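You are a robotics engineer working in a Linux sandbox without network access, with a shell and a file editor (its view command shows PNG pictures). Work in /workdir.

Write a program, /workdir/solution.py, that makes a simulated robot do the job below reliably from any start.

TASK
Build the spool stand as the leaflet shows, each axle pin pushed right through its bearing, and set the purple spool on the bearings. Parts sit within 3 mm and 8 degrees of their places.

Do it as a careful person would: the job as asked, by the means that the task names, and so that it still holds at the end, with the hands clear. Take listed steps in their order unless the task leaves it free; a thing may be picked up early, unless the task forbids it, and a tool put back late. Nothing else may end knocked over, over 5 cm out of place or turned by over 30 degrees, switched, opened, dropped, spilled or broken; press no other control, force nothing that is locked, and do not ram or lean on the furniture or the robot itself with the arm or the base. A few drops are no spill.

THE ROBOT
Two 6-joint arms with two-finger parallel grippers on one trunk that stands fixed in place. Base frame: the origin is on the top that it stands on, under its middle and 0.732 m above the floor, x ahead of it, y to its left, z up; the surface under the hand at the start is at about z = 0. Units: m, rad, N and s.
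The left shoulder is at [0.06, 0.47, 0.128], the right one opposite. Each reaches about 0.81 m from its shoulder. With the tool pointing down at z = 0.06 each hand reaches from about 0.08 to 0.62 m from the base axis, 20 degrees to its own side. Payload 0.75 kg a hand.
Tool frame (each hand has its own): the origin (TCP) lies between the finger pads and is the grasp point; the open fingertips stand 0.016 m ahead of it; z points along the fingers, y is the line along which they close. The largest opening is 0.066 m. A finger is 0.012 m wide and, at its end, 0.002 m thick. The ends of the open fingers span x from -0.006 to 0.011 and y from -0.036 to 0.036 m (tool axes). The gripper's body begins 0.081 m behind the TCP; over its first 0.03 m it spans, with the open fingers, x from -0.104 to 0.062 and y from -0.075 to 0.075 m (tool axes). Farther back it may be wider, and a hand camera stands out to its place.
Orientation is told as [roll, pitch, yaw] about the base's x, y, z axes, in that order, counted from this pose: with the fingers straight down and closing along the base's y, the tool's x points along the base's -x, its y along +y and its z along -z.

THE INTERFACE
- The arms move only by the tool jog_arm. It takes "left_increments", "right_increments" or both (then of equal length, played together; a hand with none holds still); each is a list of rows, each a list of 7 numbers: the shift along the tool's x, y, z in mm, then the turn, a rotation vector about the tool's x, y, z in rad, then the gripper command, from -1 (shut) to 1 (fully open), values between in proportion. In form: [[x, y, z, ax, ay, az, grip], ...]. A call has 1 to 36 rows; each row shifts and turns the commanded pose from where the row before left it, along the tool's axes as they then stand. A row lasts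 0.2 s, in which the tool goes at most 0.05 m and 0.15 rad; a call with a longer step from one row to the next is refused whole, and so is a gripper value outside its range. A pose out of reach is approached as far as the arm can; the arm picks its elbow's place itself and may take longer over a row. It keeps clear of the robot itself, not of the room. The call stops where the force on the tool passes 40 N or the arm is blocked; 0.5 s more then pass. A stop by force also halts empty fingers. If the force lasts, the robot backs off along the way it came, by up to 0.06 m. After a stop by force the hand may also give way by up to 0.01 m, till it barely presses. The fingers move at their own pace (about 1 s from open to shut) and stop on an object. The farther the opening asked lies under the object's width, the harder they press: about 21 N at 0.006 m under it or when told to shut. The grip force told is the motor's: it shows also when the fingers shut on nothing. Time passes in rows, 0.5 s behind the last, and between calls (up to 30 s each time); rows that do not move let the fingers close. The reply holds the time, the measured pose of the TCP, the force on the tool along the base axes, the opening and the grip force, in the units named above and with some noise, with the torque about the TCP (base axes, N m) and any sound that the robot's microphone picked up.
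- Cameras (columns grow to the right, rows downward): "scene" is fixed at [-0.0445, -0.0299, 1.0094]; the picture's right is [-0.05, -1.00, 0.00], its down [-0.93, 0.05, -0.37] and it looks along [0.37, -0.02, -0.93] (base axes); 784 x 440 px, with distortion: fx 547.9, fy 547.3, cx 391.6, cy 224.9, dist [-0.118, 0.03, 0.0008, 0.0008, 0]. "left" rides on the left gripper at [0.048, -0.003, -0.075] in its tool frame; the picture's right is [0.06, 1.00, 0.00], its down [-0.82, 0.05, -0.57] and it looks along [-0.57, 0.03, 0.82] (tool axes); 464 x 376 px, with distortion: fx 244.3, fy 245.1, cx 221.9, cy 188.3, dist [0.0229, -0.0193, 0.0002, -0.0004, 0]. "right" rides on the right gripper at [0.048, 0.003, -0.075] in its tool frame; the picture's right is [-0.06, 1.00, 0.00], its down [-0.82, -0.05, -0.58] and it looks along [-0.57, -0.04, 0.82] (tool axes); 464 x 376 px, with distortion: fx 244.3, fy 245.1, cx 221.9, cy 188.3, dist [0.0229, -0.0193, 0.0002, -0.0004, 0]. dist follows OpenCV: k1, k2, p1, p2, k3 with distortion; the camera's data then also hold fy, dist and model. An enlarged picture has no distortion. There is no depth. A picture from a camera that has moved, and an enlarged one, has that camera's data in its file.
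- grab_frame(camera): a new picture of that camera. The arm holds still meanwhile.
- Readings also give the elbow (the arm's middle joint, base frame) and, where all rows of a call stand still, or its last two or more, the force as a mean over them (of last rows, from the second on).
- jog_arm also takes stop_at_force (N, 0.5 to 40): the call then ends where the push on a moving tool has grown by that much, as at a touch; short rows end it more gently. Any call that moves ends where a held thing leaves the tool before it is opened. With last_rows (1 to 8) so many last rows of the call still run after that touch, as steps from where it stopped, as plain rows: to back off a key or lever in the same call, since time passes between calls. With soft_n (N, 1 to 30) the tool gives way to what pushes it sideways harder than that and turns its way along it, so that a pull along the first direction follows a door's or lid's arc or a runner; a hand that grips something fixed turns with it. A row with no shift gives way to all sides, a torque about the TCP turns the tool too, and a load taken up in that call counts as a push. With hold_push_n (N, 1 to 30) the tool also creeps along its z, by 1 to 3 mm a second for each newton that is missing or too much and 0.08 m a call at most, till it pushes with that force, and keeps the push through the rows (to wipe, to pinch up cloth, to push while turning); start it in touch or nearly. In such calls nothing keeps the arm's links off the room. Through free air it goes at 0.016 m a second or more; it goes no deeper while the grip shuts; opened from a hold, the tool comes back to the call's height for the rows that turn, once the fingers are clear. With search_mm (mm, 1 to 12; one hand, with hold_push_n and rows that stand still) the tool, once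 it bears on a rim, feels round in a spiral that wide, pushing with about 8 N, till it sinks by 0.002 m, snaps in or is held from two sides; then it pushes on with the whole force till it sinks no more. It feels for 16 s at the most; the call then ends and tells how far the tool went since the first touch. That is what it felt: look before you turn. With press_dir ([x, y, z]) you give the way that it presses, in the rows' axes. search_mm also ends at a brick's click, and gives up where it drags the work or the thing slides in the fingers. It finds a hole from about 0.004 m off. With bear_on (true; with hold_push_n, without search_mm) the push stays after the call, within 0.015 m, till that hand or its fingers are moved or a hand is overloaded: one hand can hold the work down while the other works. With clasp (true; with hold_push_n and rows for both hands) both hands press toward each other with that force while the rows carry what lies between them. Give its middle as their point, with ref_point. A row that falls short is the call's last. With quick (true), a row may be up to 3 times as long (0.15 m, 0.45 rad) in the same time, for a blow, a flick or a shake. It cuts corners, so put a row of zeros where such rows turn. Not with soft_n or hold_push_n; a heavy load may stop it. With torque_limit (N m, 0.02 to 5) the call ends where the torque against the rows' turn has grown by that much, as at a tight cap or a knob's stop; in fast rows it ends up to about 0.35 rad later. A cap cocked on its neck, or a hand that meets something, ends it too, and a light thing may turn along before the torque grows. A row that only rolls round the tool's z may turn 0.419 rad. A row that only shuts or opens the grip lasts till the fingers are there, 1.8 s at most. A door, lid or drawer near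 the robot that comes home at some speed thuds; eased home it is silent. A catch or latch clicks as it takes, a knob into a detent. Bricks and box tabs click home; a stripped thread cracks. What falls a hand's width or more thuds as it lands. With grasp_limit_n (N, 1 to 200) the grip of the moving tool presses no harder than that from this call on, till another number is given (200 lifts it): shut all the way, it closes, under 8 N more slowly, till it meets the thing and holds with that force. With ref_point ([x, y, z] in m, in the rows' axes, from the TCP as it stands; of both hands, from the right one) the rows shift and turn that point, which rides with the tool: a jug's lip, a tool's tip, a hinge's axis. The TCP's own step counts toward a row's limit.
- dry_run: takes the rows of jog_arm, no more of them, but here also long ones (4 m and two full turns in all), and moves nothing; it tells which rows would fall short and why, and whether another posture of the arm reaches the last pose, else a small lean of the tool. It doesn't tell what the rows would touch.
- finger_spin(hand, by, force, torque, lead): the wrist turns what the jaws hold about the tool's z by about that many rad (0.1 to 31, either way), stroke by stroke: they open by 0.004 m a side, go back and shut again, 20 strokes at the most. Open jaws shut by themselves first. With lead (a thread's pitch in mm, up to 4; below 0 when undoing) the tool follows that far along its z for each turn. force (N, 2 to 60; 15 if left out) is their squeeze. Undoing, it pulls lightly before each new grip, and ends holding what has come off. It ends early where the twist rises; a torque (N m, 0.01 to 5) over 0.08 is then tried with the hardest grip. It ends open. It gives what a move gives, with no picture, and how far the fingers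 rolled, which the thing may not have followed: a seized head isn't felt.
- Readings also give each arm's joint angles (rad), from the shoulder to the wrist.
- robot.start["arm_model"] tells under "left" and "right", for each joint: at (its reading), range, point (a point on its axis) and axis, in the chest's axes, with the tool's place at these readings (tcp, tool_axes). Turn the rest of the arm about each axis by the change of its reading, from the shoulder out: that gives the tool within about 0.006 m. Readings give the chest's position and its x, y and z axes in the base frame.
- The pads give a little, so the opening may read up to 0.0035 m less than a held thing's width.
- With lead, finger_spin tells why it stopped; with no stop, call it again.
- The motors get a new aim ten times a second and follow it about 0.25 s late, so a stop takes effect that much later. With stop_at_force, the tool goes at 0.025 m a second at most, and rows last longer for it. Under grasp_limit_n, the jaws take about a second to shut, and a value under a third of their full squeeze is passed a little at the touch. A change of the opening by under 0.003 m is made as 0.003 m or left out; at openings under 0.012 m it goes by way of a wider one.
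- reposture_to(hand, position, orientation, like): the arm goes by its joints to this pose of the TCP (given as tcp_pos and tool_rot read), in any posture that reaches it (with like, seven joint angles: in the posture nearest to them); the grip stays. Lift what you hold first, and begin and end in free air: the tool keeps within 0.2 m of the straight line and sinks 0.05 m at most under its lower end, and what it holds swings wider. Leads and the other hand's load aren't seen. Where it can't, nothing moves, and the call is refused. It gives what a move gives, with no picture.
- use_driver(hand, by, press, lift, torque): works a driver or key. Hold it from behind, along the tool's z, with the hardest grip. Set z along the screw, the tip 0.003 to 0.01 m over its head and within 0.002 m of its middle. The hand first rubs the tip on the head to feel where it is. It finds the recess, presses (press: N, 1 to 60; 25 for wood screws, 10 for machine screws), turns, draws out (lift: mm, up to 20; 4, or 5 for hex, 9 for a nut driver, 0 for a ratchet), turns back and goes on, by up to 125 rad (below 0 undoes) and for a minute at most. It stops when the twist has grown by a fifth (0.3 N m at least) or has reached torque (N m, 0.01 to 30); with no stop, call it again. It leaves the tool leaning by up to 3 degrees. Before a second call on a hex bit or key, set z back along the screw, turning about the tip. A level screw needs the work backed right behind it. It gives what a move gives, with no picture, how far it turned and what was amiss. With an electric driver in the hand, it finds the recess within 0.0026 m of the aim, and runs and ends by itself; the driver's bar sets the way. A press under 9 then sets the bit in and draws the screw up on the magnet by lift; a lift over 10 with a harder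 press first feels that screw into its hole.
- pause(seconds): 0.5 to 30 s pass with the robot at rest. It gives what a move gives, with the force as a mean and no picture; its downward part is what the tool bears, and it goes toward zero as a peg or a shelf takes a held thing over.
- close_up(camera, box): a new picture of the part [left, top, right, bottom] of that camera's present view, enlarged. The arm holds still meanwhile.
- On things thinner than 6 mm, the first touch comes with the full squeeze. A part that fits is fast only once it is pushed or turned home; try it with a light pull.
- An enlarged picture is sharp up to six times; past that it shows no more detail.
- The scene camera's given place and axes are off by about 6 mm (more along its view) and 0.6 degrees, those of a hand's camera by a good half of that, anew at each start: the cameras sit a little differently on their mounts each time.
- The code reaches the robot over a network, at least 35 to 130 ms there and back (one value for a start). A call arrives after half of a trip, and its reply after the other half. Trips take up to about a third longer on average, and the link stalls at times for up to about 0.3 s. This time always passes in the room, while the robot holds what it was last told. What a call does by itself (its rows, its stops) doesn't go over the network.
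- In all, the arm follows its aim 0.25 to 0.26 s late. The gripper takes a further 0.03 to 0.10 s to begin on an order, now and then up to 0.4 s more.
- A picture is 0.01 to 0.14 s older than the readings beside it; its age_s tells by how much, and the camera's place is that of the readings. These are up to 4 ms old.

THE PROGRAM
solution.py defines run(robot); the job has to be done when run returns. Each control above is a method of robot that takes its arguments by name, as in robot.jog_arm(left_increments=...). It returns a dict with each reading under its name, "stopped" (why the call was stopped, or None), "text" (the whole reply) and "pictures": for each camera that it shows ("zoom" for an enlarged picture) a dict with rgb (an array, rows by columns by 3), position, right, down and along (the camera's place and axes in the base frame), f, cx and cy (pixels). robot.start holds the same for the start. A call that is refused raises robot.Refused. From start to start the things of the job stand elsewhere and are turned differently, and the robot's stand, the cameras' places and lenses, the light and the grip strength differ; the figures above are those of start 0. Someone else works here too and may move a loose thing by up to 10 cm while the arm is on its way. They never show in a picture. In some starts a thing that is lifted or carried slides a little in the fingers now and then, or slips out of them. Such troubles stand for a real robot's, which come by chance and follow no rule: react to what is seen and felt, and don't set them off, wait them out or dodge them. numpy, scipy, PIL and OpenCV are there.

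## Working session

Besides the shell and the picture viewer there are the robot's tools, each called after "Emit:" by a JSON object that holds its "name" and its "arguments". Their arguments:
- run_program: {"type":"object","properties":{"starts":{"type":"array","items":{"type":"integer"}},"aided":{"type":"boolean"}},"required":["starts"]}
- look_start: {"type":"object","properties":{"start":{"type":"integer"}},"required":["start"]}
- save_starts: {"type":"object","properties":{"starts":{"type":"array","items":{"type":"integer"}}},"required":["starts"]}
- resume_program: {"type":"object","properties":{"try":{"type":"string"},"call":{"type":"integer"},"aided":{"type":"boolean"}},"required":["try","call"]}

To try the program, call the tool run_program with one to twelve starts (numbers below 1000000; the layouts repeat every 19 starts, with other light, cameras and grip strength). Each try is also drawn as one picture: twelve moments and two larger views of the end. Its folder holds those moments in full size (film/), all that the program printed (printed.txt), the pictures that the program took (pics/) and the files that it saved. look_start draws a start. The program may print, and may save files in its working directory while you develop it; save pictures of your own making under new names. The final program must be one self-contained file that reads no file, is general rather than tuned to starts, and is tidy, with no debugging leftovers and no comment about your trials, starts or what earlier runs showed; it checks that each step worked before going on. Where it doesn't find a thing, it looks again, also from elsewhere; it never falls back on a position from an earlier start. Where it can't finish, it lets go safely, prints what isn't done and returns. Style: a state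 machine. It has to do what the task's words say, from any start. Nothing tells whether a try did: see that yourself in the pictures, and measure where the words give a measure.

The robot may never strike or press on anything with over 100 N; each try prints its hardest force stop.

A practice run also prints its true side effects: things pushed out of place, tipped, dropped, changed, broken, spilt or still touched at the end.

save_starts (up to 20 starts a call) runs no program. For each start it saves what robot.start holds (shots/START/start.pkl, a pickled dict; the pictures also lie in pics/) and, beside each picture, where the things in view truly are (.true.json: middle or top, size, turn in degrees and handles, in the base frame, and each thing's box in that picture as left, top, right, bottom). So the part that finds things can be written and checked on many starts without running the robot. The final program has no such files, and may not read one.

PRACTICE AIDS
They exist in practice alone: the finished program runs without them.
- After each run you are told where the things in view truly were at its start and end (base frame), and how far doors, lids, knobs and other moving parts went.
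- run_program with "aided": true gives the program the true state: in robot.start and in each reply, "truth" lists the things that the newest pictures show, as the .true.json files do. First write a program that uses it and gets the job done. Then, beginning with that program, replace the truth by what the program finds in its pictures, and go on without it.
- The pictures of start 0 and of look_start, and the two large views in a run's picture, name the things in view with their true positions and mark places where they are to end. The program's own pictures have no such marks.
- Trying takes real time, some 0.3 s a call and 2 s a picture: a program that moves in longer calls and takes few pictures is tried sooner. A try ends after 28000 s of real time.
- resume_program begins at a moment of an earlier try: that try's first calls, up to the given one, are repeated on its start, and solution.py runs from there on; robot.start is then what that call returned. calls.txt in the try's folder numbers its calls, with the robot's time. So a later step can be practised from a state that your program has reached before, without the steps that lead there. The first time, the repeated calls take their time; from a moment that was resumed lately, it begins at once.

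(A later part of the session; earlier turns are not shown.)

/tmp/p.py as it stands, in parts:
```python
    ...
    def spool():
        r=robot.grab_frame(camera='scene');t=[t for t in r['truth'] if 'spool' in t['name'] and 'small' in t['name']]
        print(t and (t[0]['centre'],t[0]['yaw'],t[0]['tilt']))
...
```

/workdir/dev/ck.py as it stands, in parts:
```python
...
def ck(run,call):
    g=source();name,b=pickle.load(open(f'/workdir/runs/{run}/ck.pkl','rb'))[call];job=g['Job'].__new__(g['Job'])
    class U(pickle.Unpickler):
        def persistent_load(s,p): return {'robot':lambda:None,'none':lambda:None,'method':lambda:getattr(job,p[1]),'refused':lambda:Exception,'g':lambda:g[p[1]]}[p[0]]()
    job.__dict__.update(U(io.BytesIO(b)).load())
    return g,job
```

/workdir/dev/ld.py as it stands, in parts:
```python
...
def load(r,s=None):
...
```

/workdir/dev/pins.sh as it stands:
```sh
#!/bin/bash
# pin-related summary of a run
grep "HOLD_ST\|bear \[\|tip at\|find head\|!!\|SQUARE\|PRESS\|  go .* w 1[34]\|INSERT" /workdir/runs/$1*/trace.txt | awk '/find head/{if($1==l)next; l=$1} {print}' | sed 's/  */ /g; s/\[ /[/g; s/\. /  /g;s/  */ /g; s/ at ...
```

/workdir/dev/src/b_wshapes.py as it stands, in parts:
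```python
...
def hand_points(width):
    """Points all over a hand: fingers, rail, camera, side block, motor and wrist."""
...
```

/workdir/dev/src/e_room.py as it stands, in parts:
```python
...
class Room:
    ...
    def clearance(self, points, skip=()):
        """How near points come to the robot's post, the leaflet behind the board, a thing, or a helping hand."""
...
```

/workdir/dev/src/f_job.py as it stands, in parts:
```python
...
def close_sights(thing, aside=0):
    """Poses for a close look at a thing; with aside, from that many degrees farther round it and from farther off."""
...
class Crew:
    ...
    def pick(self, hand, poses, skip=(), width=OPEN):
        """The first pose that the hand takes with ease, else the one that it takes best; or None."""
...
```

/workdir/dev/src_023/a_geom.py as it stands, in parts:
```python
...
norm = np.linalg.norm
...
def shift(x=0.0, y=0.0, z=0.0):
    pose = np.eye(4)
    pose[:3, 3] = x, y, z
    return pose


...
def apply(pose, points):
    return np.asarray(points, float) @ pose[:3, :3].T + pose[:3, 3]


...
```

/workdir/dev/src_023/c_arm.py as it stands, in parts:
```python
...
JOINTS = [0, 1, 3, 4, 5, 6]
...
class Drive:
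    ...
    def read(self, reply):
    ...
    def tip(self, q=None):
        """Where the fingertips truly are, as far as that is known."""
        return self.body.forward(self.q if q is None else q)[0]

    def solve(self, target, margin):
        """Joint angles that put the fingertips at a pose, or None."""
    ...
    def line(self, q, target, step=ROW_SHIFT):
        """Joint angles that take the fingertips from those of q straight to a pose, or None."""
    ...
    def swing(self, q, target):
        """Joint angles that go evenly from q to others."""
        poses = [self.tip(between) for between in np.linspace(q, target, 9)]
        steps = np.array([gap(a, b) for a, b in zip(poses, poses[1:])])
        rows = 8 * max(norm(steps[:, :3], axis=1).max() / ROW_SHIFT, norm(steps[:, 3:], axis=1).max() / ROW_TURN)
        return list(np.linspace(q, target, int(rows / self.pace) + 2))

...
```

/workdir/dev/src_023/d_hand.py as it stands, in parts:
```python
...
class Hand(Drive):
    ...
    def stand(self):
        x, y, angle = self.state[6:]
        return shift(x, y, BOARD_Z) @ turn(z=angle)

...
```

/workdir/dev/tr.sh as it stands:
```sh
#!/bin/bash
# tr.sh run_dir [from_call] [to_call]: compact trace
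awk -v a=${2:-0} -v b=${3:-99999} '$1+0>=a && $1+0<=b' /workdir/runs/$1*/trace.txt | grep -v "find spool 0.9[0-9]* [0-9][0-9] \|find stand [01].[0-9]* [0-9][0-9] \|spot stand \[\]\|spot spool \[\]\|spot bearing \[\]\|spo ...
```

Emit:
{"name": "run_program", "arguments": {"starts": [1,2,4,15]}}

```text
start 1: the program ran to its end; ended at 672 s after 371 calls; force stops 0; side effects: none; picture: runs/024_start1/film.png
truly, at the start (base frame, m): ball bearing middle [0.284, 0.315, 0.02], turned 0.0 degrees; axle pin middle [0.171, 0.315, 0.017], turned -90.0 degrees; ball bearing middle [0.284, 0.267, 0.02], turned 0.0 degrees; axle pin middle [0.171, 0.263, 0.017], turned -90.0 degrees; ball bearing middle [0.284, 0.219, 0.02], turned 0.0 degrees; axle pin middle [0.171, 0.211, 0.017], turned -90.0 degrees; ball bearing middle [0.284, 0.171, 0.02], turned 0.0 degrees; axle pin middle [0.171, 0.159, 0.017], turned -90.0 degrees; small filament spool middle [0.272, -0.284, 0.079], turned -26.0 degrees
truly, at the end (base frame, m): ball bearing middle [0.253, 0.043, 0.026], turned -1.0 degrees; axle pin middle [0.118, 0.323, 0.017], turned -91.0 degrees; ball bearing middle [0.18, -0.002, 0.026], turned 0.0 degrees; axle pin middle [0.253, 0.051, 0.026], turned -179.0 degrees; ball bearing middle [0.253, -0.003, 0.026], turned 179.0 degrees; axle pin middle [0.18, -0.009, 0.026], turned -1.0 degrees; ball bearing middle [0.182, 0.044, 0.026], turned 0.0 degrees; axle pin middle [0.253, -0.01, 0.026], turned 0.0 degrees; small filament spool middle [0.272, -0.284, 0.079], turned -26.0 degrees
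Trouble in grasp: the left hand stopped: stopped in row 5 (left hand): the held thing left the tool; the commanded pose is now the measured one
Trouble in grasp: the left hand stopped: out of reach
Trouble in grasp: the left hand stopped: out of reach
Trouble in locate: the left hand stopped: out of reach
Trouble in grasp: the left hand stopped: out of reach
Trouble in locate: the left hand stopped: out of reach
Trouble in locate: the left hand stopped: out of reach
Not done: 1 pin(s), 1 spool not in place.
calls 371

start 2: the program ran to its end; ended at 582 s after 327 calls; force stops 0; side effects: none; picture: runs/024_start2/film.png
truly, at the start (base frame, m): ball bearing middle [0.333, 0.265, 0.02], turned 0.0 degrees; axle pin middle [0.221, 0.265, 0.017], turned -90.0 degrees; ball bearing middle [0.333, 0.217, 0.02], turned 0.0 degrees; axle pin middle [0.221, 0.213, 0.017], turned -90.0 degrees; ball bearing middle [0.333, 0.169, 0.02], turned 0.0 degrees; axle pin middle [0.221, 0.161, 0.017], turned -90.0 degrees; ball bearing middle [0.334, 0.121, 0.02], turned 0.0 degrees; axle pin middle [0.221, 0.109, 0.017], turned -90.0 degrees; small filament spool middle [0.286, -0.176, 0.079], turned 127.0 degrees; stand base middle [0.265, -0.025, 0.022], turned -90.0 degrees; spool stand leaflet middle [0.539, -0.011, 0.133], turned -90.0 degrees; stand kit board middle [0.275, -0.025, 0.009], turned -90.0 degrees
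truly, at the end (base frame, m): ball bearing middle [0.229, -0.002, 0.026], turned -5.0 degrees; axle pin middle [0.229, 0.005, 0.026], turned 179.0 degrees; ball bearing middle [0.302, -0.002, 0.026], turned 0.0 degrees; axle pin middle [0.302, 0.005, 0.026], turned 180.0 degrees; ball bearing middle [0.228, -0.048, 0.026], turned 179.0 degrees; axle pin middle [0.228, -0.055, 0.026], turned 0.0 degrees; small filament spool middle [0.265, -0.026, 0.098], turned 89.0 degrees
The stand is built and the spool is on it.
calls 327

start 4: the program ran to its end; ended at 282 s after 188 calls; force stops 0; side effects: none; picture: runs/024_start4/film.png
truly, at the start (base frame, m): ball bearing middle [0.284, 0.265, 0.02], turned 0.0 degrees; axle pin middle [0.171, 0.265, 0.017], turned -90.0 degrees; ball bearing middle [0.284, 0.217, 0.02], turned 0.0 degrees; axle pin middle [0.171, 0.213, 0.017], turned -90.0 degrees; ball bearing middle [0.284, 0.169, 0.02], turned 0.0 degrees; axle pin middle [0.171, 0.161, 0.017], turned -90.0 degrees; ball bearing middle [0.284, 0.121, 0.02], turned 0.0 degrees; axle pin middle [0.171, 0.109, 0.017], turned -90.0 degrees; small filament spool middle [0.226, -0.191, 0.079], turned -97.0 degrees; spool stand leaflet middle [0.495, 0.014, 0.133], turned -89.0 degrees; stand base middle [0.215, -0.025, 0.022], turned -90.0 degrees; stand kit board middle [0.225, -0.025, 0.009], turned -90.0 degrees
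truly, at the end (base frame, m): ball bearing middle [0.178, -0.001, 0.026], turned 0.0 degrees; axle pin middle [0.171, 0.265, 0.017], turned -90.0 degrees; ball bearing middle [0.252, -0.001, 0.026], turned 0.0 degrees; axle pin middle [0.171, 0.213, 0.017], turned -90.0 degrees; ball bearing middle [0.18, -0.049, 0.026], turned 0.0 degrees; axle pin middle [0.171, 0.161, 0.017], turned -90.0 degrees; ball bearing middle [0.251, -0.049, 0.026], turned 0.0 degrees; axle pin middle [0.171, 0.109, 0.017], turned -90.0 degrees; small filament spool middle [0.245, -0.26, 0.079], turned -89.0 degrees
Trouble in locate: no clear way for the right hand
Trouble in locate: no clear way for the right hand
Trouble in locate: no clear way for the right hand
Trouble in locate: no clear way for the right hand
Trouble in locate: no clear way for the right hand
Trouble in locate: no clear way for the right hand
Trouble in locate: no clear way for the right hand
Not done: 4 pin(s), 1 spool not in place.
calls 188

start 15: the program ran to its end; ended at 673 s after 390 calls; force stops 0; side effects: none; picture: runs/024_start15/film.png
truly, at the start (base frame, m): ball bearing middle [0.333, 0.265, 0.02], turned 0.0 degrees; axle pin middle [0.221, 0.265, 0.017], turned -90.0 degrees; ball bearing middle [0.333, 0.217, 0.02], turned 0.0 degrees; axle pin middle [0.221, 0.213, 0.017], turned -90.0 degrees; ball bearing middle [0.333, 0.169, 0.02], turned 0.0 degrees; axle pin middle [0.221, 0.161, 0.017], turned -90.0 degrees; ball bearing middle [0.334, 0.121, 0.02], turned 0.0 degrees; axle pin middle [0.221, 0.109, 0.017], turned -90.0 degrees; small filament spool middle [0.266, -0.231, 0.079], turned -21.0 degrees; stand base middle [0.265, -0.025, 0.022],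 turned -90.0 degrees; stand kit board middle [0.275, -0.025, 0.009], turned -90.0 degrees; spool stand leaflet middle [0.54, -0.043, 0.133], turned -91.0 degrees
truly, at the end (base frame, m): ball bearing middle [0.239, -0.004, 0.026], turned -7.0 degrees; axle pin middle [0.24, 0.003, 0.026], turned 173.0 degrees; ball bearing middle [0.311, -0.013, 0.026], turned -7.0 degrees; axle pin middle [0.312, -0.006, 0.026], turned 173.0 degrees; ball bearing middle [0.233, -0.05, 0.026], turned 172.0 degrees; axle pin middle [0.232, -0.057, 0.026], turned -7.0 degrees; small filament spool middle [0.272, -0.034, 0.098], turned -97.0 degrees
Trouble in insert_pin: the pin does not go in
Trouble in set_spool: the spool does not get down to the bearings
The stand is built and the spool is on it.
calls 390
```

```bash
cd /workdir; grep -n '!!' runs/024_start*/trace.txt | cut -c1-160; dev/tr.sh 024_start1 285 345 | head -90
```

```text
runs/024_start1/trace.txt:44:41   !! Trouble('the left hand stopped: stopped in row 5 (left hand): the held thing left the tool; the commanded pose is now the m
runs/024_start1/trace.txt:312:318   !! Trouble('the left hand stopped: out of reach')
runs/024_start1/trace.txt:327:330   !! Trouble('the left hand stopped: out of reach')
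runs/024_start1/trace.txt:339:339   !! Trouble('the left hand stopped: out of reach')
runs/024_start1/trace.txt:354:351   !! Trouble('the left hand stopped: out of reach')
runs/024_start1/trace.txt:366:360   !! Trouble('the left hand stopped: out of reach')
runs/024_start1/trace.txt:378:369   !! Trouble('the left hand stopped: out of reach')
runs/024_start15/trace.txt:252:254   !! Trouble('the pin does not go in')
runs/024_start15/trace.txt:358:364   !! Trouble('the spool does not get down to the bearings')
runs/024_start4/trace.txt:152:146   !! Trouble('no clear way for the right hand')
runs/024_start4/trace.txt:163:153   !! Trouble('no clear way for the right hand')
runs/024_start4/trace.txt:174:160   !! Trouble('no clear way for the right hand')
runs/024_start4/trace.txt:185:167   !! Trouble('no clear way for the right hand')
runs/024_start4/trace.txt:196:174   !! Trouble('no clear way for the right hand')
runs/024_start4/trace.txt:207:181   !! Trouble('no clear way for the right hand')
runs/024_start4/trace.txt:218:188   !! Trouble('no clear way for the right hand')
285 settle True [0 -0.7 0.5 -0.1 -0.2 -0.2] q [1.06 0.24 1.99 0.21 0.62 2.39]
287 find pin 1.0 162 at [254.2 70.5 26 -0.6 0.1 -178.5] moved [-0 -0 -0.1 -0.1 -0 -0 ]
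287 find stand 0.97 609 at [219.5 18 9.2 -0.2 -0 1.3] moved [-0 -0.2 0.2 -0.2 -0 -0 ]
287 pin in hand [-0.1 -8 -0.8] tip at hole [0.1 -3.4 -0.9] [-0.3 -0.4 0.2]
289 find stand 1.0 375 at [220.8 16.4 8.9 -0.3 0 -0.2] moved [1.2 -1.8 -0.1 -0.3 0 -1.5]
291 grip 26 -> 26.2
293 bear [-1.2 1.1 0.2] [-0.31, 1.17, -0.16] [212.8 -18.9 14.9]
295 CHECK_PIN left t 510.5
298 find stand 0.99 459 at [223.1 15.6 8.9 -0.1 -1.1 -0.1] moved [2.3 -0.9 -0.1 -0.1 -1.1 0.2]
299 find head 0.99 219 at [258.7 47.7 27.1 -6.2 1.9 -179.5] moved [0.1 -0.5 -0.2 -1.4 -5 0.6]
299 find head 0.99 217 at [258.7 47.7 27.2 -6.3 0.6 -179.1] moved [-0 -0.4 -0.2 -0.4 10 1 ]
299 find head 0.98 218 at [258.7 47.7 27.1 -6.1 1.5 -179.4] moved [0.1 -0.5 -0.2 -1.2 -19.9 0.5]
300 LOCATE left t 
310 SEARCH left t 
312 spot pin [(260, -20, 23, 'up'), (187, -21, 23, 'up')]
313 spot pin [(123, 317, 17, -105)]
314 LOCATE left t 
317 spot pin [(116, 315, 17, -90)]
317 find pin 0.97 175 at [116.7 315 18.3 -0.8 -0.1 -90.4] moved [0.1 0.7 1.7 -0.4 -0.6 -0.4]
317 GRASP left t 
318 !! Trouble('the left hand stopped: out of reach')
318 RECOVER left t 553.1
319 grip 32 -> 32.0
320 go [-1.8 -1.5 3.2 0.2 0.4 0.4] w 32.0 [0.5 7 0.2]
320 SURVEY left t 555.6
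326 LOCATE left t 
329 spot pin [(116, 315, 17, -90)]
329 find pin 0.97 174 at [117 314.7 18.1 -0.5 0.2 -90.4] moved [0 0.6 1.6 -0.4 -0.2 -0.4]
329 GRASP left t 
330 !! Trouble('the left hand stopped: out of reach')
330 RECOVER left t 576.7
331 grip 32 -> 32.0
332 go [-1.6 -0.3 2.6 0.3 0 -0.2] w 32.0 [-1.2 3.4 2.8]
332 SURVEY left t 579.2
338 LOCATE left t 
339 !! Trouble('the left hand stopped: out of reach')
339 RECOVER left t 597.9
340 grip 66 -> 64.9
341 go [1 -5.6 8.7 -0.6 -0.1 -1.9] w 66.0 [-2.4 0.2 5.2]
341 SURVEY left t 600.4
287 find stand 0.95 445 at [276.2 -26.3 8.3 0 -1 -6.9] moved [2.3 5.4 -0.7 0.1 -1 0.4]
288 find head 0.99 227 at [315 0.5 26.9 -8 -0.3 174.3] moved [0.3 0.1 -0 -0.4 4.3 1.5]
288 find head 0.99 227 at [315 0.5 26.9 -7.9 -0.4 174.3] moved [0.3 0.1 -0.1 -0.3 19.2 1.5]
288 find head 0.98 226 at [315 0.5 26.9 -8.1 -0.1 174.3] moved [0.3 0.1 0 -0.5 -10.6 1.4]
289 LOCATE left t 
293 spot pin [(220, 262, 17, -90)]
293 find pin 0.99 177 at [220.4 261.6 17.9 0.7 0.5 -89.9] moved [-0.1 0.1 1.3 0.2 0.8 0.1]
293 GRASP left t 
295 settle True [0 -0.5 0.8 0.1 0 -0 ] q [1.25 -0.16 2.54 -0.56 0.69 -1.52]
296 grip 0 -> 14.0
297 go [-0.3 0.7 0.2 0.2 0 0.2] w 14.0 [-0.6 -1.8 -2.7]
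297 HOLD_STAND left t 528.0
301 find stand 0.84 319 at [274.9 -29 8.7 -0.2 0.3 -6.6] moved [-0.2 -2.7 -0.3 -0.2 0.3 0.4]
302 settle True [-1 -0.1 -1 -0.1 -0 0.2] q [1.01 0.3 1.79 0.15 0.85 1.54]
303 go [0.9 -0.4 0.8 -0.1 -0.1 0 ] w 0.0 [-1 -1.6 -2.3]
304 bear [-1.8 -3.8 9.7] [-2.17, -3.48, 8.32] [280 -68.5 13.9]
304 INSERT_PIN left t 548.9
307 find pin 0.99 170 at [245.1 35.6 30 -0 1.5 173.1] moved [0.1 -0.1 -0 0.8 -0.1 -0.1]
307 find stand 0.98 304 at [272.3 -32.9 9.4 -0.3 0 -7.6] moved [-2.3 -4.3 0.4 -0.3 0 -0.9]
307 pin in hand [-0.1 -9.4 -3.6] tip at hole [-0.2 -16 3.2] [0.6 0.1 0.6]
309 settle True [0.5 0.8 -0.2 0.3 -0.1 0.2] q [1.1 0.35 1.8 0.26 0.72 2.33]
311 find pin 1.0 159 at [242.9 23 26.8 0.3 1.1 172.3] moved [0 -0 -0.1 0.1 -0.1 0 ]
311 find stand 0.98 525 at [272.4 -32.7 9.1 -0.3 0.1 -7.6] moved [0.2 0.2 0.1 -0.3 0.1 -0.1]
311 pin in hand [-0.1 -9.4 -3.4] tip at hole [0.7 -2.9 0.2] [0.4 -0.1 -0.1]
313 find stand 0.69 218 at [273.4 -33.1 8.8 -0.5 -0 -7.6] moved [1.1 -0.3 -0.2 -0.5 -0.1 0.1]
315 grip 26 -> 26.1
317 bear [0.3 0.4 -1.2] [1.74, 1.79, -0.4] [280.6 -67.9 14.1]
319 CHECK_PIN left t 571.2
322 find stand 1.0 354 at [273.5 -32.2 10.3 -0.2 -0.4 -7.1] moved [-0.1 0.7 1.3 -0.1 -0.4 0.4]
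323 find head 0.99 143 at [241 3.3 27.2 8 -1 172.7] moved [0.5 0.3 -0.6 -0.5 -5.7 0.1]
323 find head 0.99 143 at [241.1 3.3 27.3 9.3 -1.2 172.6] moved [0.3 0.3 -0.6 -0.5 8.4 0.1]
323 find head 0.99 201 at [241 3.2 27.7 -18.1 0.9 172.2] moved [0.5 0.4 -0 -0.3 -3.4 0.2]
324 LOCATE right t 
327 find spool 1.0 125 at [272.3 -229.1 78.8 -0.1 -0.1 69.3] moved [-0.5 -0.1 -0.2 -0.1 -0 -0.7]
327 GRASP right t 
329 settle True [0.1 0.3 -0.4 0.2 -0.4 0.1] q [0.85 -0.07 1.95 -0.01 1.29 -0.38]
330 grip 0 -> 49.5
331 go [0.4 -0.3 1.3 0.2 -0.2 0 ] w 49.5 [4 4.8 -3.3]
331 WATCH_STAND right t 600.7
332 find spool 0.94 107 at [273.5 -228 100 0.2 0.5 69.3] moved [0.3 0 0.6 0.2 0 -0 ]
334 find stand 0.94 356 at [276.8 -35.3 10.6 -0.1 0 -6.8] moved [3.9 -2.7 1.6 -0.1 0 0.4]
334 SET_SPOOL right t 
336 find stand 0.95 208 at [276.8 -34.9 10.3 0.3 -0.1 -6.8] moved [-0.1 0.3 1.3 0.3 -0.1 0.1]
337 find spool 0.95 165 at [275.3 -39.5 121.9 0.6 0.1 -6.7] moved [-0.6 -4.7 3.8 0.6 -0 0 ]
337 spool offset [-0.71 -3.99 22.23]
339 settle True [0.2 -0.2 -0.7 -0.3 0 -0.1] q [1.11 0.49 1.08 -0.02 1.61 1.21]
340 find stand 0.97 178 at [276.6 -34.7 10.6 0.2 -0.2 -6.9] moved [-0.5 0.9 1.6 0.2 -0.2 -0.1]
341 find spool 0.92 168 at [276 -34.6 112.6 0.2 -0 -6.6] moved [-0.8 0.6 0.4 -0 -0 0.1]
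341 spool offset [-0.04 0.32 12.65]
342 go [0.8 -0.7 -5.3 -0.4 0.1 -0.1] w 49.5 [-3.2 -3 0.4]
```

```bash
cd /workdir; cat dev/rec.py | head -40; ls runs/024_start1; grep -n "^318\|^339\|^ *318\|^ *339" runs/024_start1/calls.txt | cut -c1-400
```

```text
# ======== dev recorder
import pickle as _pk, time as _tm
np.set_printoptions(precision=2,suppress=True,linewidth=170)
class Rec:
    def __init__(s,robot):
        s._r=robot;s.start=robot.start;s.Refused=robot.Refused;s.log=[];s.n=0;s.last=robot.start
    def __getattr__(s,k):
        f=getattr(s._r,k)
        def g(**kw):
            r=f(**kw);s.n+=1
            d={a:b for a,b in r.items() if a!='pictures'}
            d['pictures']={c:{a:b for a,b in p.items() if a!='rgb'} for c,p in r.get('pictures',{}).items()}
            s.log.append((s.n,k,kw,d));s.last=r
            return r
        return g
    def save(s):
        _pk.dump((dict(s.start,pictures={c:{a:b for a,b in p.items() if a!='rgb'} for c,p in s.start['pictures'].items()}),s.log),open('rec.pkl','wb'))
calls.txt
ck.pkl
film
film.png
fits.pkl
pics
printed.txt
rec.pkl
solution.py
trace.txt
318:318 553.1 s jog_arm
339:339 597.9 s jog_arm
```

View /workdir/runs/024_start1/film.png

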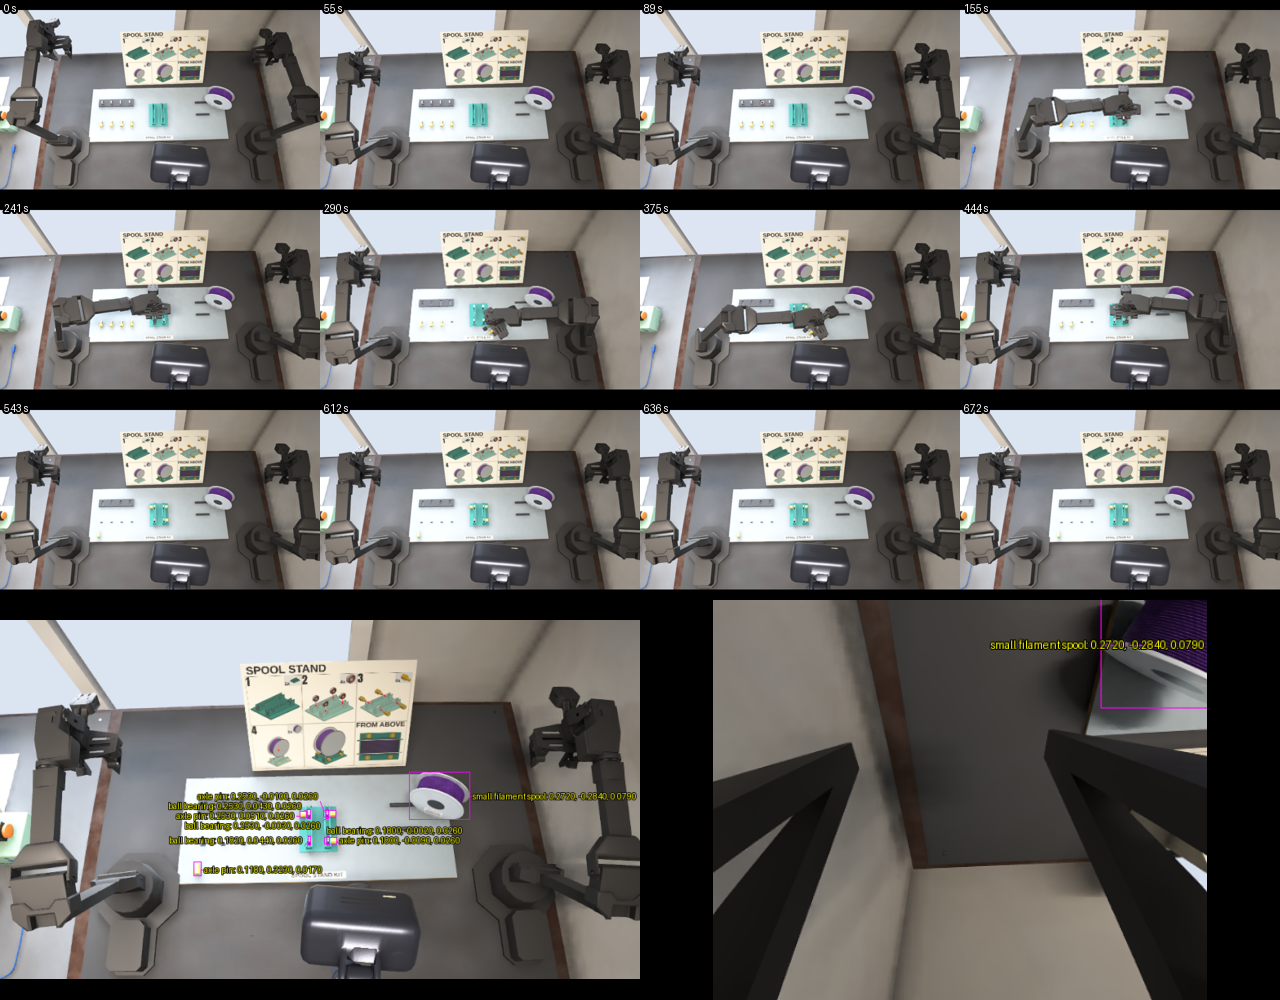

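```bash
cd /workdir/dev; export OMP_NUM_THREADS=1; cat ck.py; cat > /tmp/a.py <<'X'
import pickle,numpy as np
st,log=pickle.load(open('/workdir/runs/024_start1/rec.pkl','rb'))
print(np.round(st['arm_model']['left']['range'],2).tolist())
print(np.round(st['arm_model']['left']['point'],3).tolist())
for n,k,kw,d in log:
    if n in(315,318,330,339,351,360): print(n,k,len(kw.get('left_increments',[])),d['text'][:420].replace('\n',' | '),d['left_joint angles'],d['left_tcp_pos'],d['left_tool_rot'],'\n')
X
python3 /tmp/a.py
```

```text
# offline restore of a checkpoint: from ck import *; g,job=ck('015_start9',308)
import sys;sys.path.insert(0,'/workdir/dev')
from ld import *
import io
def ck(run,call):
    g=source();name,b=pickle.load(open(f'/workdir/runs/{run}/ck.pkl','rb'))[call];job=g['Job'].__new__(g['Job'])
    class U(pickle.Unpickler):
        def persistent_load(s,p): return {'robot':lambda:None,'none':lambda:None,'method':lambda:getattr(job,p[1]),'refused':lambda:Exception,'g':lambda:g[p[1]]}[p[0]]()
    job.__dict__.update(U(io.BytesIO(b)).load())
    return g,job
[[-3.05, 3.05], [-1.82, 1.22], [0.0, 0.0], [0.03, 3.11], [-3.05, 3.05], [-1.83, 2.2], [-3.05, 3.05]]
[[0.06, 0.47, -0.048], [0.06, 0.47, 0.0], [0.06, 0.47, 0.0], [0.107, 0.466, 0.302], [0.303, 0.451, 0.338], [0.401, 0.443, 0.357], [0.4, 0.443, 0.252]]
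315 jog_arm 33 t: 550.4 | left_tcp_pos: [0.1121, 0.3046, 0.0724] | left_tool_rot: [0.018, 0.448, 2.764] | left_wrist_force: [1.3, -6.3, 13.4] | left_ft_torque: [0.57, 0.3, 0.03] | left_width: 0.0649 | left_grasp_force: 0.1 | left_joint angles: [1.777, -0.611, 0.0, 2.726, -0.532, 0.995, -1.459] | left_elbow: [0.0851, 0.5911, 0.4081] | right_tcp_pos: [0.2768, -0.4869, 0.2524] | right_tool_rot: [0.005, 0.012, -0.044] | right_wrist_force: [-0.2, -0.5, -0.6] [1.777, -0.611, 0.0, 2.726, -0.532, 0.995, -1.459] [0.1121, 0.3046, 0.0724] [0.018, 0.448, 2.764] 

318 jog_arm 9 t: 553.1 | left_tcp_pos: [0.1046, 0.3049, 0.0637] | left_tool_rot: [0.014, 0.426, 3.037] | left_wrist_force: [-2.8, -0.7, 7.0] | left_ft_torque: [0.31, -0.11, 0.13] | left_width: 0.032 | left_grasp_force: 0.0 | left_joint angles: [1.808, -0.476, 0.0, 2.676, -0.497, 1.044, -1.166] | left_elbow: [0.08, 0.5519, 0.422] | left hand out of reach, approached as far as the arm can: row 7 (row 7: the arm would meet the robot's body; short by 0 [1.808, -0.476, 0.0, 2.676, -0.497, 1.044, -1.166] [0.1046, 0.3049, 0.0637] [0.014, 0.426, 3.037] 

330 jog_arm 7 t: 576.7 | left_tcp_pos: [0.1039, 0.304, 0.0626] | left_tool_rot: [0.023, 0.429, 3.039] | left_wrist_force: [-1.2, -1.3, 7.7] | left_ft_torque: [0.34, -0.11, 0.16] | left_width: 0.032 | left_grasp_force: 0.0 | left_joint angles: [1.813, -0.473, 0.0, 2.679, -0.504, 1.035, -1.154] | left_elbow: [0.0799, 0.551, 0.4221] | left hand out of reach, approached as far as the arm can: row 5 (row 5: the arm would meet the robot's body; short by  [1.813, -0.473, 0.0, 2.679, -0.504, 1.035, -1.154] [0.1039, 0.304, 0.0626] [0.023, 0.429, 3.039] 

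339 jog_arm 31 t: 597.9 | left_tcp_pos: [0.1063, 0.3003, 0.0704] | left_tool_rot: [0.028, 0.44, 3.014] | left_wrist_force: [0.7, -4.0, 26.4] | left_ft_torque: [1.37, 0.61, 0.21] | left_width: 0.0649 | left_grasp_force: 0.0 | left_joint angles: [1.81, -0.494, 0.0, 2.665, -0.513, 1.054, -1.189] | left_elbow: [0.081, 0.5571, 0.4199] | left hand out of reach, approached as far as the arm can: row 29 (row 29: the arm would meet the robot's body; short by [1.81, -0.494, 0.0, 2.665, -0.513, 1.054, -1.189] [0.1063, 0.3003, 0.0704] [0.028, 0.44, 3.014] 

351 jog_arm 7 t: 621.8 | left_tcp_pos: [0.1068, 0.3065, 0.0642] | left_tool_rot: [0.024, 0.428, 3.053] | left_wrist_force: [-1.4, -2.2, 6.4] | left_ft_torque: [0.32, -0.13, 0.16] | left_width: 0.0316 | left_grasp_force: 0.1 | left_joint angles: [1.799, -0.489, 0.0, 2.683, -0.499, 1.045, -1.161] | left_elbow: [0.08, 0.5562, 0.4209] | left hand out of reach, approached as far as the arm can: row 5 (row 5: the arm would meet the robot's body; short by [1.799, -0.489, 0.0, 2.683, -0.499, 1.045, -1.161] [0.1068, 0.3065, 0.0642] [0.024, 0.428, 3.053] 

360 jog_arm 31 t: 642.6 | left_tcp_pos: [0.1069, 0.3005, 0.0704] | left_tool_rot: [0.03, 0.436, 3.021] | left_wrist_force: [-0.7, -3.6, 25.5] | left_ft_torque: [1.34, 0.5, 0.23] | left_width: 0.0646 | left_grasp_force: 0.1 | left_joint angles: [1.805, -0.496, 0.0, 2.665, -0.51, 1.052, -1.19] | left_elbow: [0.081, 0.5582, 0.4199] | left hand out of reach, approached as far as the arm can: row 29 (row 29: the arm would meet the robot's body; short by  [1.805, -0.496, 0.0, 2.665, -0.51, 1.052, -1.19] [0.1069, 0.3005, 0.0704] [0.03, 0.436, 3.021] 
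```

```bash
cd /workdir/dev; export OMP_NUM_THREADS=1; cat > /tmp/a.py <<'X'
from ck import *
g,job=ck('024_start1',317);globals().update({k:v for k,v in g.items() if k[0]!='_'})
st,log=pickle.load(open('/workdir/runs/024_start1/rec.pkl','rb'))
h=job.hands[0]
for n,k,kw,d in log:
    if k!='jog_arm' or 'left_increments' not in kw: continue
    q=np.array(d['left_joint angles'])[JOINTS];P=apply(h.tip(q),hand_points(66));r=norm(P[:,:2]-[60,470],axis=1);i=r.argmin()
    if r.min()<110: print(n,round(r.min()),P[i].round(),hand_points(66)[i].round(),'lowest near',P[r<100][:,2].min().round() if (r<100).any() else '',d['left_wrist_force'],'out of reach' in d['text'] and d['text'].split('approached as far')[1][:160])
X
python3 - <<'X'
import sys;sys.path.insert(0,'/workdir/dev');exec(open('/tmp/a.py').read())
X
python3 - <<'X'
from PIL import Image
import glob
f=sorted(glob.glob('/workdir/runs/024_start1/pics/*.png'));print([x.split('/')[-1] for x in f[-22:]]);print(sorted(glob.glob('/workdir/runs/024_start1/film/*'))[-3:])
X
```

```text
301 90 [ 61. 380. 254.] [ -40.  -40. -235.] lowest near 143.0 [-3.0, -0.2, -3.2] False
315 70 [ 80. 403. 147.] [ -20.  -76. -110.] lowest near 90.0 [1.3, -6.3, 13.4] False
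318 78 [ 58. 392. 119.] [-20. -76. -86.] lowest near 84.0 [-2.8, -0.7, 7.0]  as the arm can: row 7 (row 7: the arm would meet the robot's body; short by 0.007 m and 0.0 rad)
right_tcp_pos: [0.2767, -0.4869, 0.2524]
right_tool_rot: [0.00
319 79 [ 58. 391. 118.] [-20. -76. -86.] lowest near 83.0 [-2.7, -0.6, 7.9] False
320 77 [ 60. 393. 139.] [-20. -76. -86.] lowest near 104.0 [0.5, 7.0, 0.2] False
327 81 [ 53. 389. 146.] [ -20.  -76. -110.] lowest near 105.0 [2.0, -4.8, 12.1] False
330 79 [ 58. 391. 117.] [-20. -76. -86.] lowest near 82.0 [-1.2, -1.3, 7.7]  as the arm can: row 5 (row 5: the arm would meet the robot's body; short by 0.009 m and 0.017 rad)
right_tcp_pos: [0.2778, -0.4891, 0.2517]
right_tool_rot: [-0
331 80 [ 58. 390. 117.] [-20. -76. -86.] lowest near 82.0 [-2.6, 0.2, 7.3] False
332 79 [ 60. 391. 139.] [-20. -76. -86.] lowest near 104.0 [-1.2, 3.4, 2.8] False
339 81 [ 58. 389. 135.] [-20. -76. -98.] lowest near 105.0 [0.7, -4.0, 26.4]  as the arm can: row 29 (row 29: the arm would meet the robot's body; short by 0.003 m and 0.0 rad)
right_tcp_pos: [0.279, -0.4888, 0.2512]
right_tool_rot: [0.0
340 81 [ 53. 389. 146.] [ -20.  -76. -110.] lowest near 105.0 [0.4, -3.3, 26.2] False
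341 77 [ 59. 393. 140.] [-20. -76. -86.] lowest near 105.0 [-2.4, 0.2, 5.2] False
348 82 [ 54. 388. 145.] [ -20.  -76. -110.] lowest near 104.0 [4.6, -10.1, 9.3] False
351 77 [ 59. 393. 119.] [-20. -76. -86.] lowest near 84.0 [-1.4, -2.2, 6.4]  as the arm can: row 5 (row 5: the arm would meet the robot's body; short by 0.012 m and 0.017 rad)
right_tcp_pos: [0.2789, -0.4889, 0.2513]
right_tool_rot: [0.
352 77 [ 59. 393. 119.] [-20. -76. -86.] lowest near 84.0 [-0.4, -0.5, 7.6] False
353 76 [ 59. 394. 141.] [-20. -76. -86.] lowest near 106.0 [2.0, 0.1, 1.0] False
360 81 [ 53. 390. 146.] [ -20.  -76. -110.] lowest near 105.0 [-0.7, -3.6, 25.5]  as the arm can: row 29 (row 29: the arm would meet the robot's body; short by 0.004 m and 0.017 rad)
right_tcp_pos: [0.2783, -0.4891, 0.2517]
right_tool_rot: [
361 81 [ 54. 389. 146.] [ -20.  -76. -110.] lowest near 105.0 [-0.4, -4.1, 25.0] False
362 77 [ 58. 393. 140.] [-20. -76. -86.] lowest near 105.0 [2.7, 3.7, 1.8] False
369 80 [ 54. 390. 146.] [ -20.  -76. -110.] lowest near 106.0 [3.4, -4.3, 25.0]  as the arm can: row 29 (row 29: the arm would meet the robot's body; short by 0.004 m and 0.017 rad)
right_tcp_pos: [0.2784, -0.4889, 0.2514]
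right_tool_rot: [
['347_left.png', '348_zoom.png', '349_scene.png', '351_scene.png', '352_zoom.png', '353_scene.png', '355_left.png', '356_zoom.png', '364_scene.png', '365_scene.png', '367_left.png', '368_zoom.png', '376_scene.png', '377_scene.png', '385_scene.png', '386_scene.png', '388_left.png', '389_zoom.png', '397_scene.png', '398_scene.png', '406_scene.png', '407_scene.png']
['/workdir/runs/024_start1/film/09_612s.png', '/workdir/runs/024_start1/film/10_636s.png', '/workdir/runs/024_start1/film/11_672s.png']
```

```bash
cd /workdir/dev; export OMP_NUM_THREADS=1; ./tr.sh 024_start4 140 147; cat > /tmp/a.py <<'X'
from ck import *
g,job=ck('024_start4',146);globals().update({k:v for k,v in g.items() if k[0]!='_'})
h=job.hand;room=job.room;th=job.thing
print(h.name,th.at,room.spool.at,room.stand.at,h.tip()[:3,3],h.q,job.margin)
pose=job.pick(h,close_sights(th));print(pose.round(2),h.solve(pose,0.03))
pts=hand_points(66)
for height in range(55,320,36):
    up,over=(shift(z=max(0,height-p[2,3]))@p for p in(h.tip(),pose))
    ab=h.solve(over,.03);print(height,ab if ab is None else ab.round(2),[round(room.clearance(apply(p,pts))) for p in (up,over)],end=' ')
    if ab is not None: print([round(room.clearance(apply(h.tip(q),pts))) for q in h.swing(h.line(h.q,up)[-1],ab)])
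    else: print()
X
python3 - <<'X'
import sys;sys.path.insert(0,'/workdir/dev');exec(open('/tmp/a.py').read())
X
```

```text
140 spot pin [(163, 161, 23, 'up'), (165, 110, 23, 'up'), (164, 263, 23, 'up'), (165, 211, 23, 'up')]
141 find spool 1.0 45 at [244.1 -255.4 79 0.1 0 1.2] moved [-0.4 0 -0 0.1 0 1.2]
141 LOCATE left t 
144 spot pin [(170, 109, 17, -90)]
144 find pin 1.0 171 at [170.2 109.3 16.6 3.3 2.5 -89.8] moved [0 0.1 -0 0.5 3.7 0.2]
145 find spool 1.0 45 at [244.1 -255.4 79 0.1 -0 1.2] moved [-0.4 0 -0 0.1 -0 1.2]
145 LOCATE right t 
146 !! Trouble('no clear way for the right hand')
146 RECOVER right t 235.2
147 grip 66 -> 65.5
147 SURVEY right t 236.8
right [170.24 109.27  16.55] [ 245.8  -256.87   79.  ] [214.   -23.57   9.  ] [ 282.39 -490.52  240.06] [-0.13 -0.45  1.92  0.04  1.69 -0.08] 10
[[ -0.67   0.71  -0.24 177.51]
 [  0.66   0.71   0.24 102.03]
 [  0.34   0.    -0.94  44.74]
 [  0.     0.     0.     1.  ]] [1.22 0.75 1.01 0.37 1.25 1.96]
55 [1.22 0.74 0.99 0.37 1.28 1.97] [121, 35] [121, 103, 86, 69, 53, 39, 26, 14, 4, -4, -10, -14, -16, -15, -12, -6, 3, 14, 27, 44, 57, 53, 56, 35]
91 [1.22 0.72 0.9  0.36 1.38 2.  ] [121, 65] [121, 104, 87, 71, 57, 43, 30, 19, 10, 3, -3, -6, -7, -6, -2, 4, 13, 24, 38, 55, 74, 83, 81, 65]
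127 [1.22 0.72 0.78 0.35 1.49 2.04] [121, 97] [121, 104, 87, 71, 57, 43, 31, 21, 13, 6, 2, 0, 1, 4, 10, 19, 31, 45, 63, 83, 106, 111, 97]
163 [1.22 0.76 0.59 0.35 1.64 2.08] [121, 101] [121, 104, 88, 73, 59, 46, 34, 24, 16, 10, 7, 5, 7, 11, 18, 27, 40, 55, 73, 94, 117, 128, 101]
199 None [121, 101] 
235 None [121, 101] 
271 None [132, 101] 
307 None [145, 101] 
```

```bash
cd /workdir/dev; ./pins.sh 024_start15 150 | head -48; ./tr.sh 024_start15 342 392 | grep -v "find s"
```

```text
120 go [-0.1 -0.4 0.8 -0.3 -0.3 -0.2] w 14.0 [1.6 -6.4 0.7]
123 go [-0.3 0.5 -2.4 0.3 0.1 0.1] w 14.0 [-1 5 -1.1]
137 go [-0.7 0.6 -1.4 -0 0.2 0.3] w 14.0 [-3.3 -14.1 -3.5]
137 HOLD_STAND right t 235.3
143 bear [-0.1 3.3 9.9] [0.04, 1.82, 9.01] [255.6 9.9 16.4]
143 INSERT_PIN right t 252.7
146  [-0.1 -10.8 -1.6] tip at hole [-4 -16 1.3] [0 -0.3 -0.4]
151  [-0 -10.8 -1.6] tip at hole [-0.8 -1.9 0.6] [0.3 0.2 0.5]
157  [-0 -10.8 -1.6] tip at hole [-0.4 -1.6 -0.5] [0.3 0.1 0.3]
163 bear [-1.6 0.4 -0.8] [-0.1, -2.5, -0.26] [254.7 9.3 16.9]
168 find head 0.99 225 [0.4 0.3 0 -0.2 3.3 -0.5]
177 go [-0.5 -0.6 -0.2 -0.2 0.2 0.2] w 14.0 [3.1 -5.9 0.3]
181 go [0.1 -0.1 -2.3 0.2 -0.1 0.1] w 14.0 [3 -11.9 4.8]
197 go [-0.6 0.2 1.6 0.1 0.1 0.2] w 14.0 [3.4 20.9 1.1]
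197 HOLD_STAND right t 343.7
203 bear [0.7 -1.2 12 ] [0.89, -1.27, 10.99] [277.3 11.7 14.6]
203 INSERT_PIN right t 358.2
206  [-0 -10.3 -1.3] tip at hole [-3.3 -14.4 1.6] [-0.6 0.4 -1.1]
210  [-0 -10.2 -1.2] tip at hole [-1.1 -3.2 -0.1] [-0.1 0.2 0.7]
216  [-0 -10.2 -1.2] tip at hole [-0.9 -2.8 0.2] [0.4 0.1 0.5]
222 bear [1.5 -0.3 -0.3] [2.15, -0.42, -0.31] [277.9 12.2 15.1]
227 find head 0.99 203 [0.4 0.2 0 -0.2 10.8 0 ]
237 go [-0.2 -0.7 -1.6 0.2 0.2 0.3] w 14.0 [-1.5 1.1 1.6]
237 HOLD_STAND left t 411.5
244 bear [-1.3 -2.7 8.8] [-1.27, -3.09, 8.21] [260.1 -63.7 14 ]
244 INSERT_PIN left t 432.7
247  [-0.1 -9.6 -3.1] tip at hole [-1.1 -15.6 2.7] [0.4 0.1 0.8]
251  [-0.1 -9.6 -3 ] tip at hole [0.1 -3.6 -0.9] [0.5 0.1 -0.3]
254 go [-0.5 -1 -1.4 0.2 0.2 0 ] w 14.0 [-0.6 2.2 -2.3]
254 !! Trouble('the pin does not go in')
256 go [0.2 -0.8 -1.7 0.1 0.1 -0.3] w 14.0 [0.6 -0.7 -1.7]
257 bear [1.4 -0.9 -1.1] [1.3, -0.78, -0.93] [261.4 -64.9 14.3]
261 HOLD_STAND left t 
269 bear [-2 -5.9 9 ] [-1.15, -4.49, 8.4] [261.1 -65.2 14.1]
269 INSERT_PIN left t 472.7
272  [-0.1 -9.6 -3 ] tip at hole [-0.4 -14.7 2.5] [-0.3 0.3 1.2]
276  [-0.1 -9.6 -3 ] tip at hole [0.5 -3.6 0.1] [0.8 -0.7 0 ]
282 bear [2.4 1.8 -0.4] [1.2, 2.65, 0.56] [261.4 -65.2 14.1]
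288 find head 0.99 227 [0.3 0.1 -0 -0.4 4.3 1.5]
297 go [-0.3 0.7 0.2 0.2 0 0.2] w 14.0 [-0.6 -1.8 -2.7]
297 HOLD_STAND left t 528.0
304 bear [-1.8 -3.8 9.7] [-2.17, -3.48, 8.32] [280 -68.5 13.9]
304 INSERT_PIN left t 548.9
307  [-0.1 -9.4 -3.6] tip at hole [-0.2 -16 3.2] [0.6 0.1 0.6]
311  [-0.1 -9.4 -3.4] tip at hole [0.7 -2.9 0.2] [0.4 -0.1 -0.1]
317 bear [0.3 0.4 -1.2] [1.74, 1.79, -0.4] [280.6 -67.9 14.1]
323 find head 0.99 143 [0.5 0.3 -0.6 -0.5 -5.7 0.1]
364 !! Trouble('the spool does not get down to the bearings')
342 go [0.8 -0.7 -5.3 -0.4 0.1 -0.1] w 49.5 [-3.2 -3 0.4]
344 spool offset [-0.65 1.15 2.53]
345 go [0.8 -1 -5.3 -0.6 0.1 -0 ] w 49.5 [-3.5 -5 -1.8]
347 spool offset [-0.77 1.83 2.73]
348 settle True [-0.8 0.6 0.5 -0 0.1 -0 ] q [1.11 0.49 1.08 -0.02 1.61 1.21]
350 spool offset [1.87 -0.89 11.4 ]
351 go [1.1 -0.5 -4.8 -0.3 0 0.1] w 49.5 [5.6 11.8 8.3]
353 spool offset [-1.04 2.04 2.02]
355 settle True [-0.2 0.3 -0.1 -0 -0.1 0.1] q [1.11 0.48 1.08 -0.02 1.61 1.21]
357 spool offset [0.16 -0.35 12.44]
358 go [0.1 -0.7 -5.2 -0.6 0.1 0.1] w 49.5 [6.6 14 9.2]
360 spool offset [-0.19 1.84 2.57]
364 settle True [0.5 0.1 1.7 0.2 -0.1 -0 ] q [1.11 0.48 1.09 -0.02 1.61 1.21]
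364 !! Trouble('the spool does not get down to the bearings')
364 RECOVER right t 632.9
365 grip 0 -> 49.5
366 go [0.6 0.8 1 0.2 -0.1 -0.1] w 49.5 [-7.9 -15.3 -12.7]
370 WATCH_STAND right t 
373 SET_SPOOL right t 
377 spool offset [0.03 -1.81 20.41]
378 settle True [0.6 -0.5 0.8 -0.2 0 -0.1] q [1.11 0.48 1.09 -0.01 1.6 1.21]
380 spool offset [-0.32 0.67 11.34]
381 go [0.9 0.1 -4.4 -0.5 0.1 -0 ] w 49.5 [3.7 10.9 8.3]
383 spool offset [-0.97 0.51 1.91]
384 grip 66 -> 65.5
385 CHECK_SPOOL right t 660.4
387 spool offset [-1.5 1.35 2.36]
389 FINISH right t 667.8
```

```bash
cd /workdir/dev; ./tr.sh 024_start15 244 288 | cut -c1-150; grep -A4 CHECK_SPOOL ../runs/023_start0/trace.txt ../runs/024_start2/trace.txt | grep "offset\|find" | cut -c1-200; cat pc.py
```

```text
244 bear [-1.3 -2.7 8.8] [-1.27, -3.09, 8.21] [260.1 -63.7 14 ]
244 INSERT_PIN left t 432.7
247 find pin 1.0 169 at [305.3 36.4 28 0.2 0.9 180 ] moved [0.1 0 -0.2 0.6 -0.2 -0.1]
247 find stand 1.0 368 at [267.4 -27 7.7 -0.1 0.2 -0.8] moved [-2.9 -2.7 -1.3 -0.1 0.2 -0.9]
247 pin in hand [-0.1 -9.6 -3.1] tip at hole [-1.1 -15.6 2.7] [0.4 0.1 0.8]
249 settle True [-0.1 0.5 0.3 0.2 0.3 0.2] q [1 0.42 1.69 0.23 0.76 2.36]
251 find pin 1.0 168 at [304.4 24.4 24.7 -0.1 1.1 179 ] moved [-0 0 -0.1 0.3 -0.1 -0 ]
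251 find stand 1.0 575 at [267.8 -27 8 -0.2 0.1 -0.7] moved [0.2 -0 -1 -0.2 0.1 0 ]
251 pin in hand [-0.1 -9.6 -3 ] tip at hole [0.1 -3.6 -0.9] [0.5 0.1 -0.3]
253 find stand 1.0 364 at [272.3 -31.2 8 -0.2 0.1 -5.7] moved [4.6 -4.2 -1 -0.2 0.1 -4.9]
254 go [-0.5 -1 -1.4 0.2 0.2 0 ] w 14.0 [-0.6 2.2 -2.3]
254 !! Trouble('the pin does not go in')
254 RECOVER left t 443.8
255 grip 0 -> 14.0
256 go [0.2 -0.8 -1.7 0.1 0.1 -0.3] w 14.0 [0.6 -0.7 -1.7]
257 bear [1.4 -0.9 -1.1] [1.3, -0.78, -0.93] [261.4 -64.9 14.3]
261 HOLD_STAND left t 
265 find stand 0.99 386 at [274 -27.8 8.6 0.2 0.1 -4.9] moved [1.4 3.5 -0.4 0.2 0.1 0.8]
267 settle True [-0.1 -0.9 0.2 -0.4 0.1 -0.1] q [1.18 0.24 1.92 -0.28 0.68 1.96]
268 go [-0.3 -0.8 0.6 -0.3 -0.2 0.1] w 0.0 [-0.9 -1.3 -3.4]
269 bear [-2 -5.9 9 ] [-1.15, -4.49, 8.4] [261.1 -65.2 14.1]
269 INSERT_PIN left t 472.7
272 find pin 1.0 169 at [314.2 29 28.3 -0.2 -0.3 175.3] moved [-0 -0 0 -0.2 -0.1 0.3]
272 find stand 0.99 372 at [271.8 -29.9 8 -0.1 0.2 -5.9] moved [-2.2 -2.3 -1 -0.1 0.2 -1 ]
272 pin in hand [-0.1 -9.6 -3 ] tip at hole [-0.4 -14.7 2.5] [-0.3 0.3 1.2]
274 settle True [0.6 0.5 -0.1 0.7 -0.7 0 ] q [0.97 0.46 1.61 0.28 0.82 2.23]
276 find pin 1.0 166 at [312.3 17.9 25.7 1.3 1.3 174.2] moved [-0 0 -0.1 0 -0 0 ]
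276 find stand 0.99 580 at [271.7 -30.1 8 -0.1 0.1 -5.9] moved [-0.1 -0.2 -1 -0.1 0.1 0 ]
276 pin in hand [-0.1 -9.6 -3 ] tip at hole [0.5 -3.6 0.1] [0.8 -0.7 0 ]
278 find stand 0.99 324 at [273.3 -31.4 8.1 -0.1 0.1 -7.3] moved [1.7 -1.2 -0.9 -0.1 0.1 -1.5]
280 grip 26 -> 26.1
282 bear [2.4 1.8 -0.4] [1.2, 2.65, 0.56] [261.4 -65.2 14.1]
284 CHECK_PIN left t 495.3
287 find stand 0.95 445 at [276.2 -26.3 8.3 0 -1 -6.9] moved [2.3 5.4 -0.7 0.1 -1 0.4]
288 find head 0.99 227 at [315 0.5 26.9 -8 -0.3 174.3] moved [0.3 0.1 -0 -0.4 4.3 1.5]
288 find head 0.99 227 at [315 0.5 26.9 -7.9 -0.4 174.3] moved [0.3 0.1 -0.1 -0.3 19.2 1.5]
288 find head 0.98 226 at [315 0.5 26.9 -8.1 -0.1 174.3] moved [0.3 0.1 0 -0.5 -10.6 1.4]
../runs/023_start0/trace.txt-438    find stand 0.93 158 at [317.9  29.    8.1   0.3  -0.4  -0.6] moved [ 0.6  0.1 -0.9  0.3 -0.4 -0. ]
../runs/023_start0/trace.txt-439    find spool 0.97 207 at [318.4  28.6  97.6 -31.3  -0.8 176.4] moved [-0.3  0.7 -0.4 -0.5  0.  -0.1]
../runs/023_start0/trace.txt-439   spool offset [ 1.2   0.52 -0.03]
../runs/024_start2/trace.txt-323    find stand 0.98 156 at [258.9 -25.9   8.7  -0.1   0.3  -0.8] moved [-0.1 -0.1 -0.3 -0.1  0.3 -0.1]
../runs/024_start2/trace.txt-324    find spool 0.91 196 at [257.5 -25.5  99.3   0.6  -0.   -0.9] moved [-0.8  0.3  0.4  0.5 -0.  -0. ]
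../runs/024_start2/trace.txt-324   spool offset [-1.83  1.12  1.08]
# pc.py run start cols width call...  -> sheet of the pictures of those calls
import sys;sys.path.insert(0,'dev')
from ld import *
st,log,P=load(sys.argv[1],sys.argv[2]);cs=[int(a) for a in sys.argv[5:]];Q=[p for c in cs for p in P if p['call']==c]
sheet([rgb(p)['rgb'] for p in Q],'/tmp/a.png',int(sys.argv[3]),int(sys.argv[4]) or None,[f"c{p['call']} {p['camera']}" for p in Q])
```

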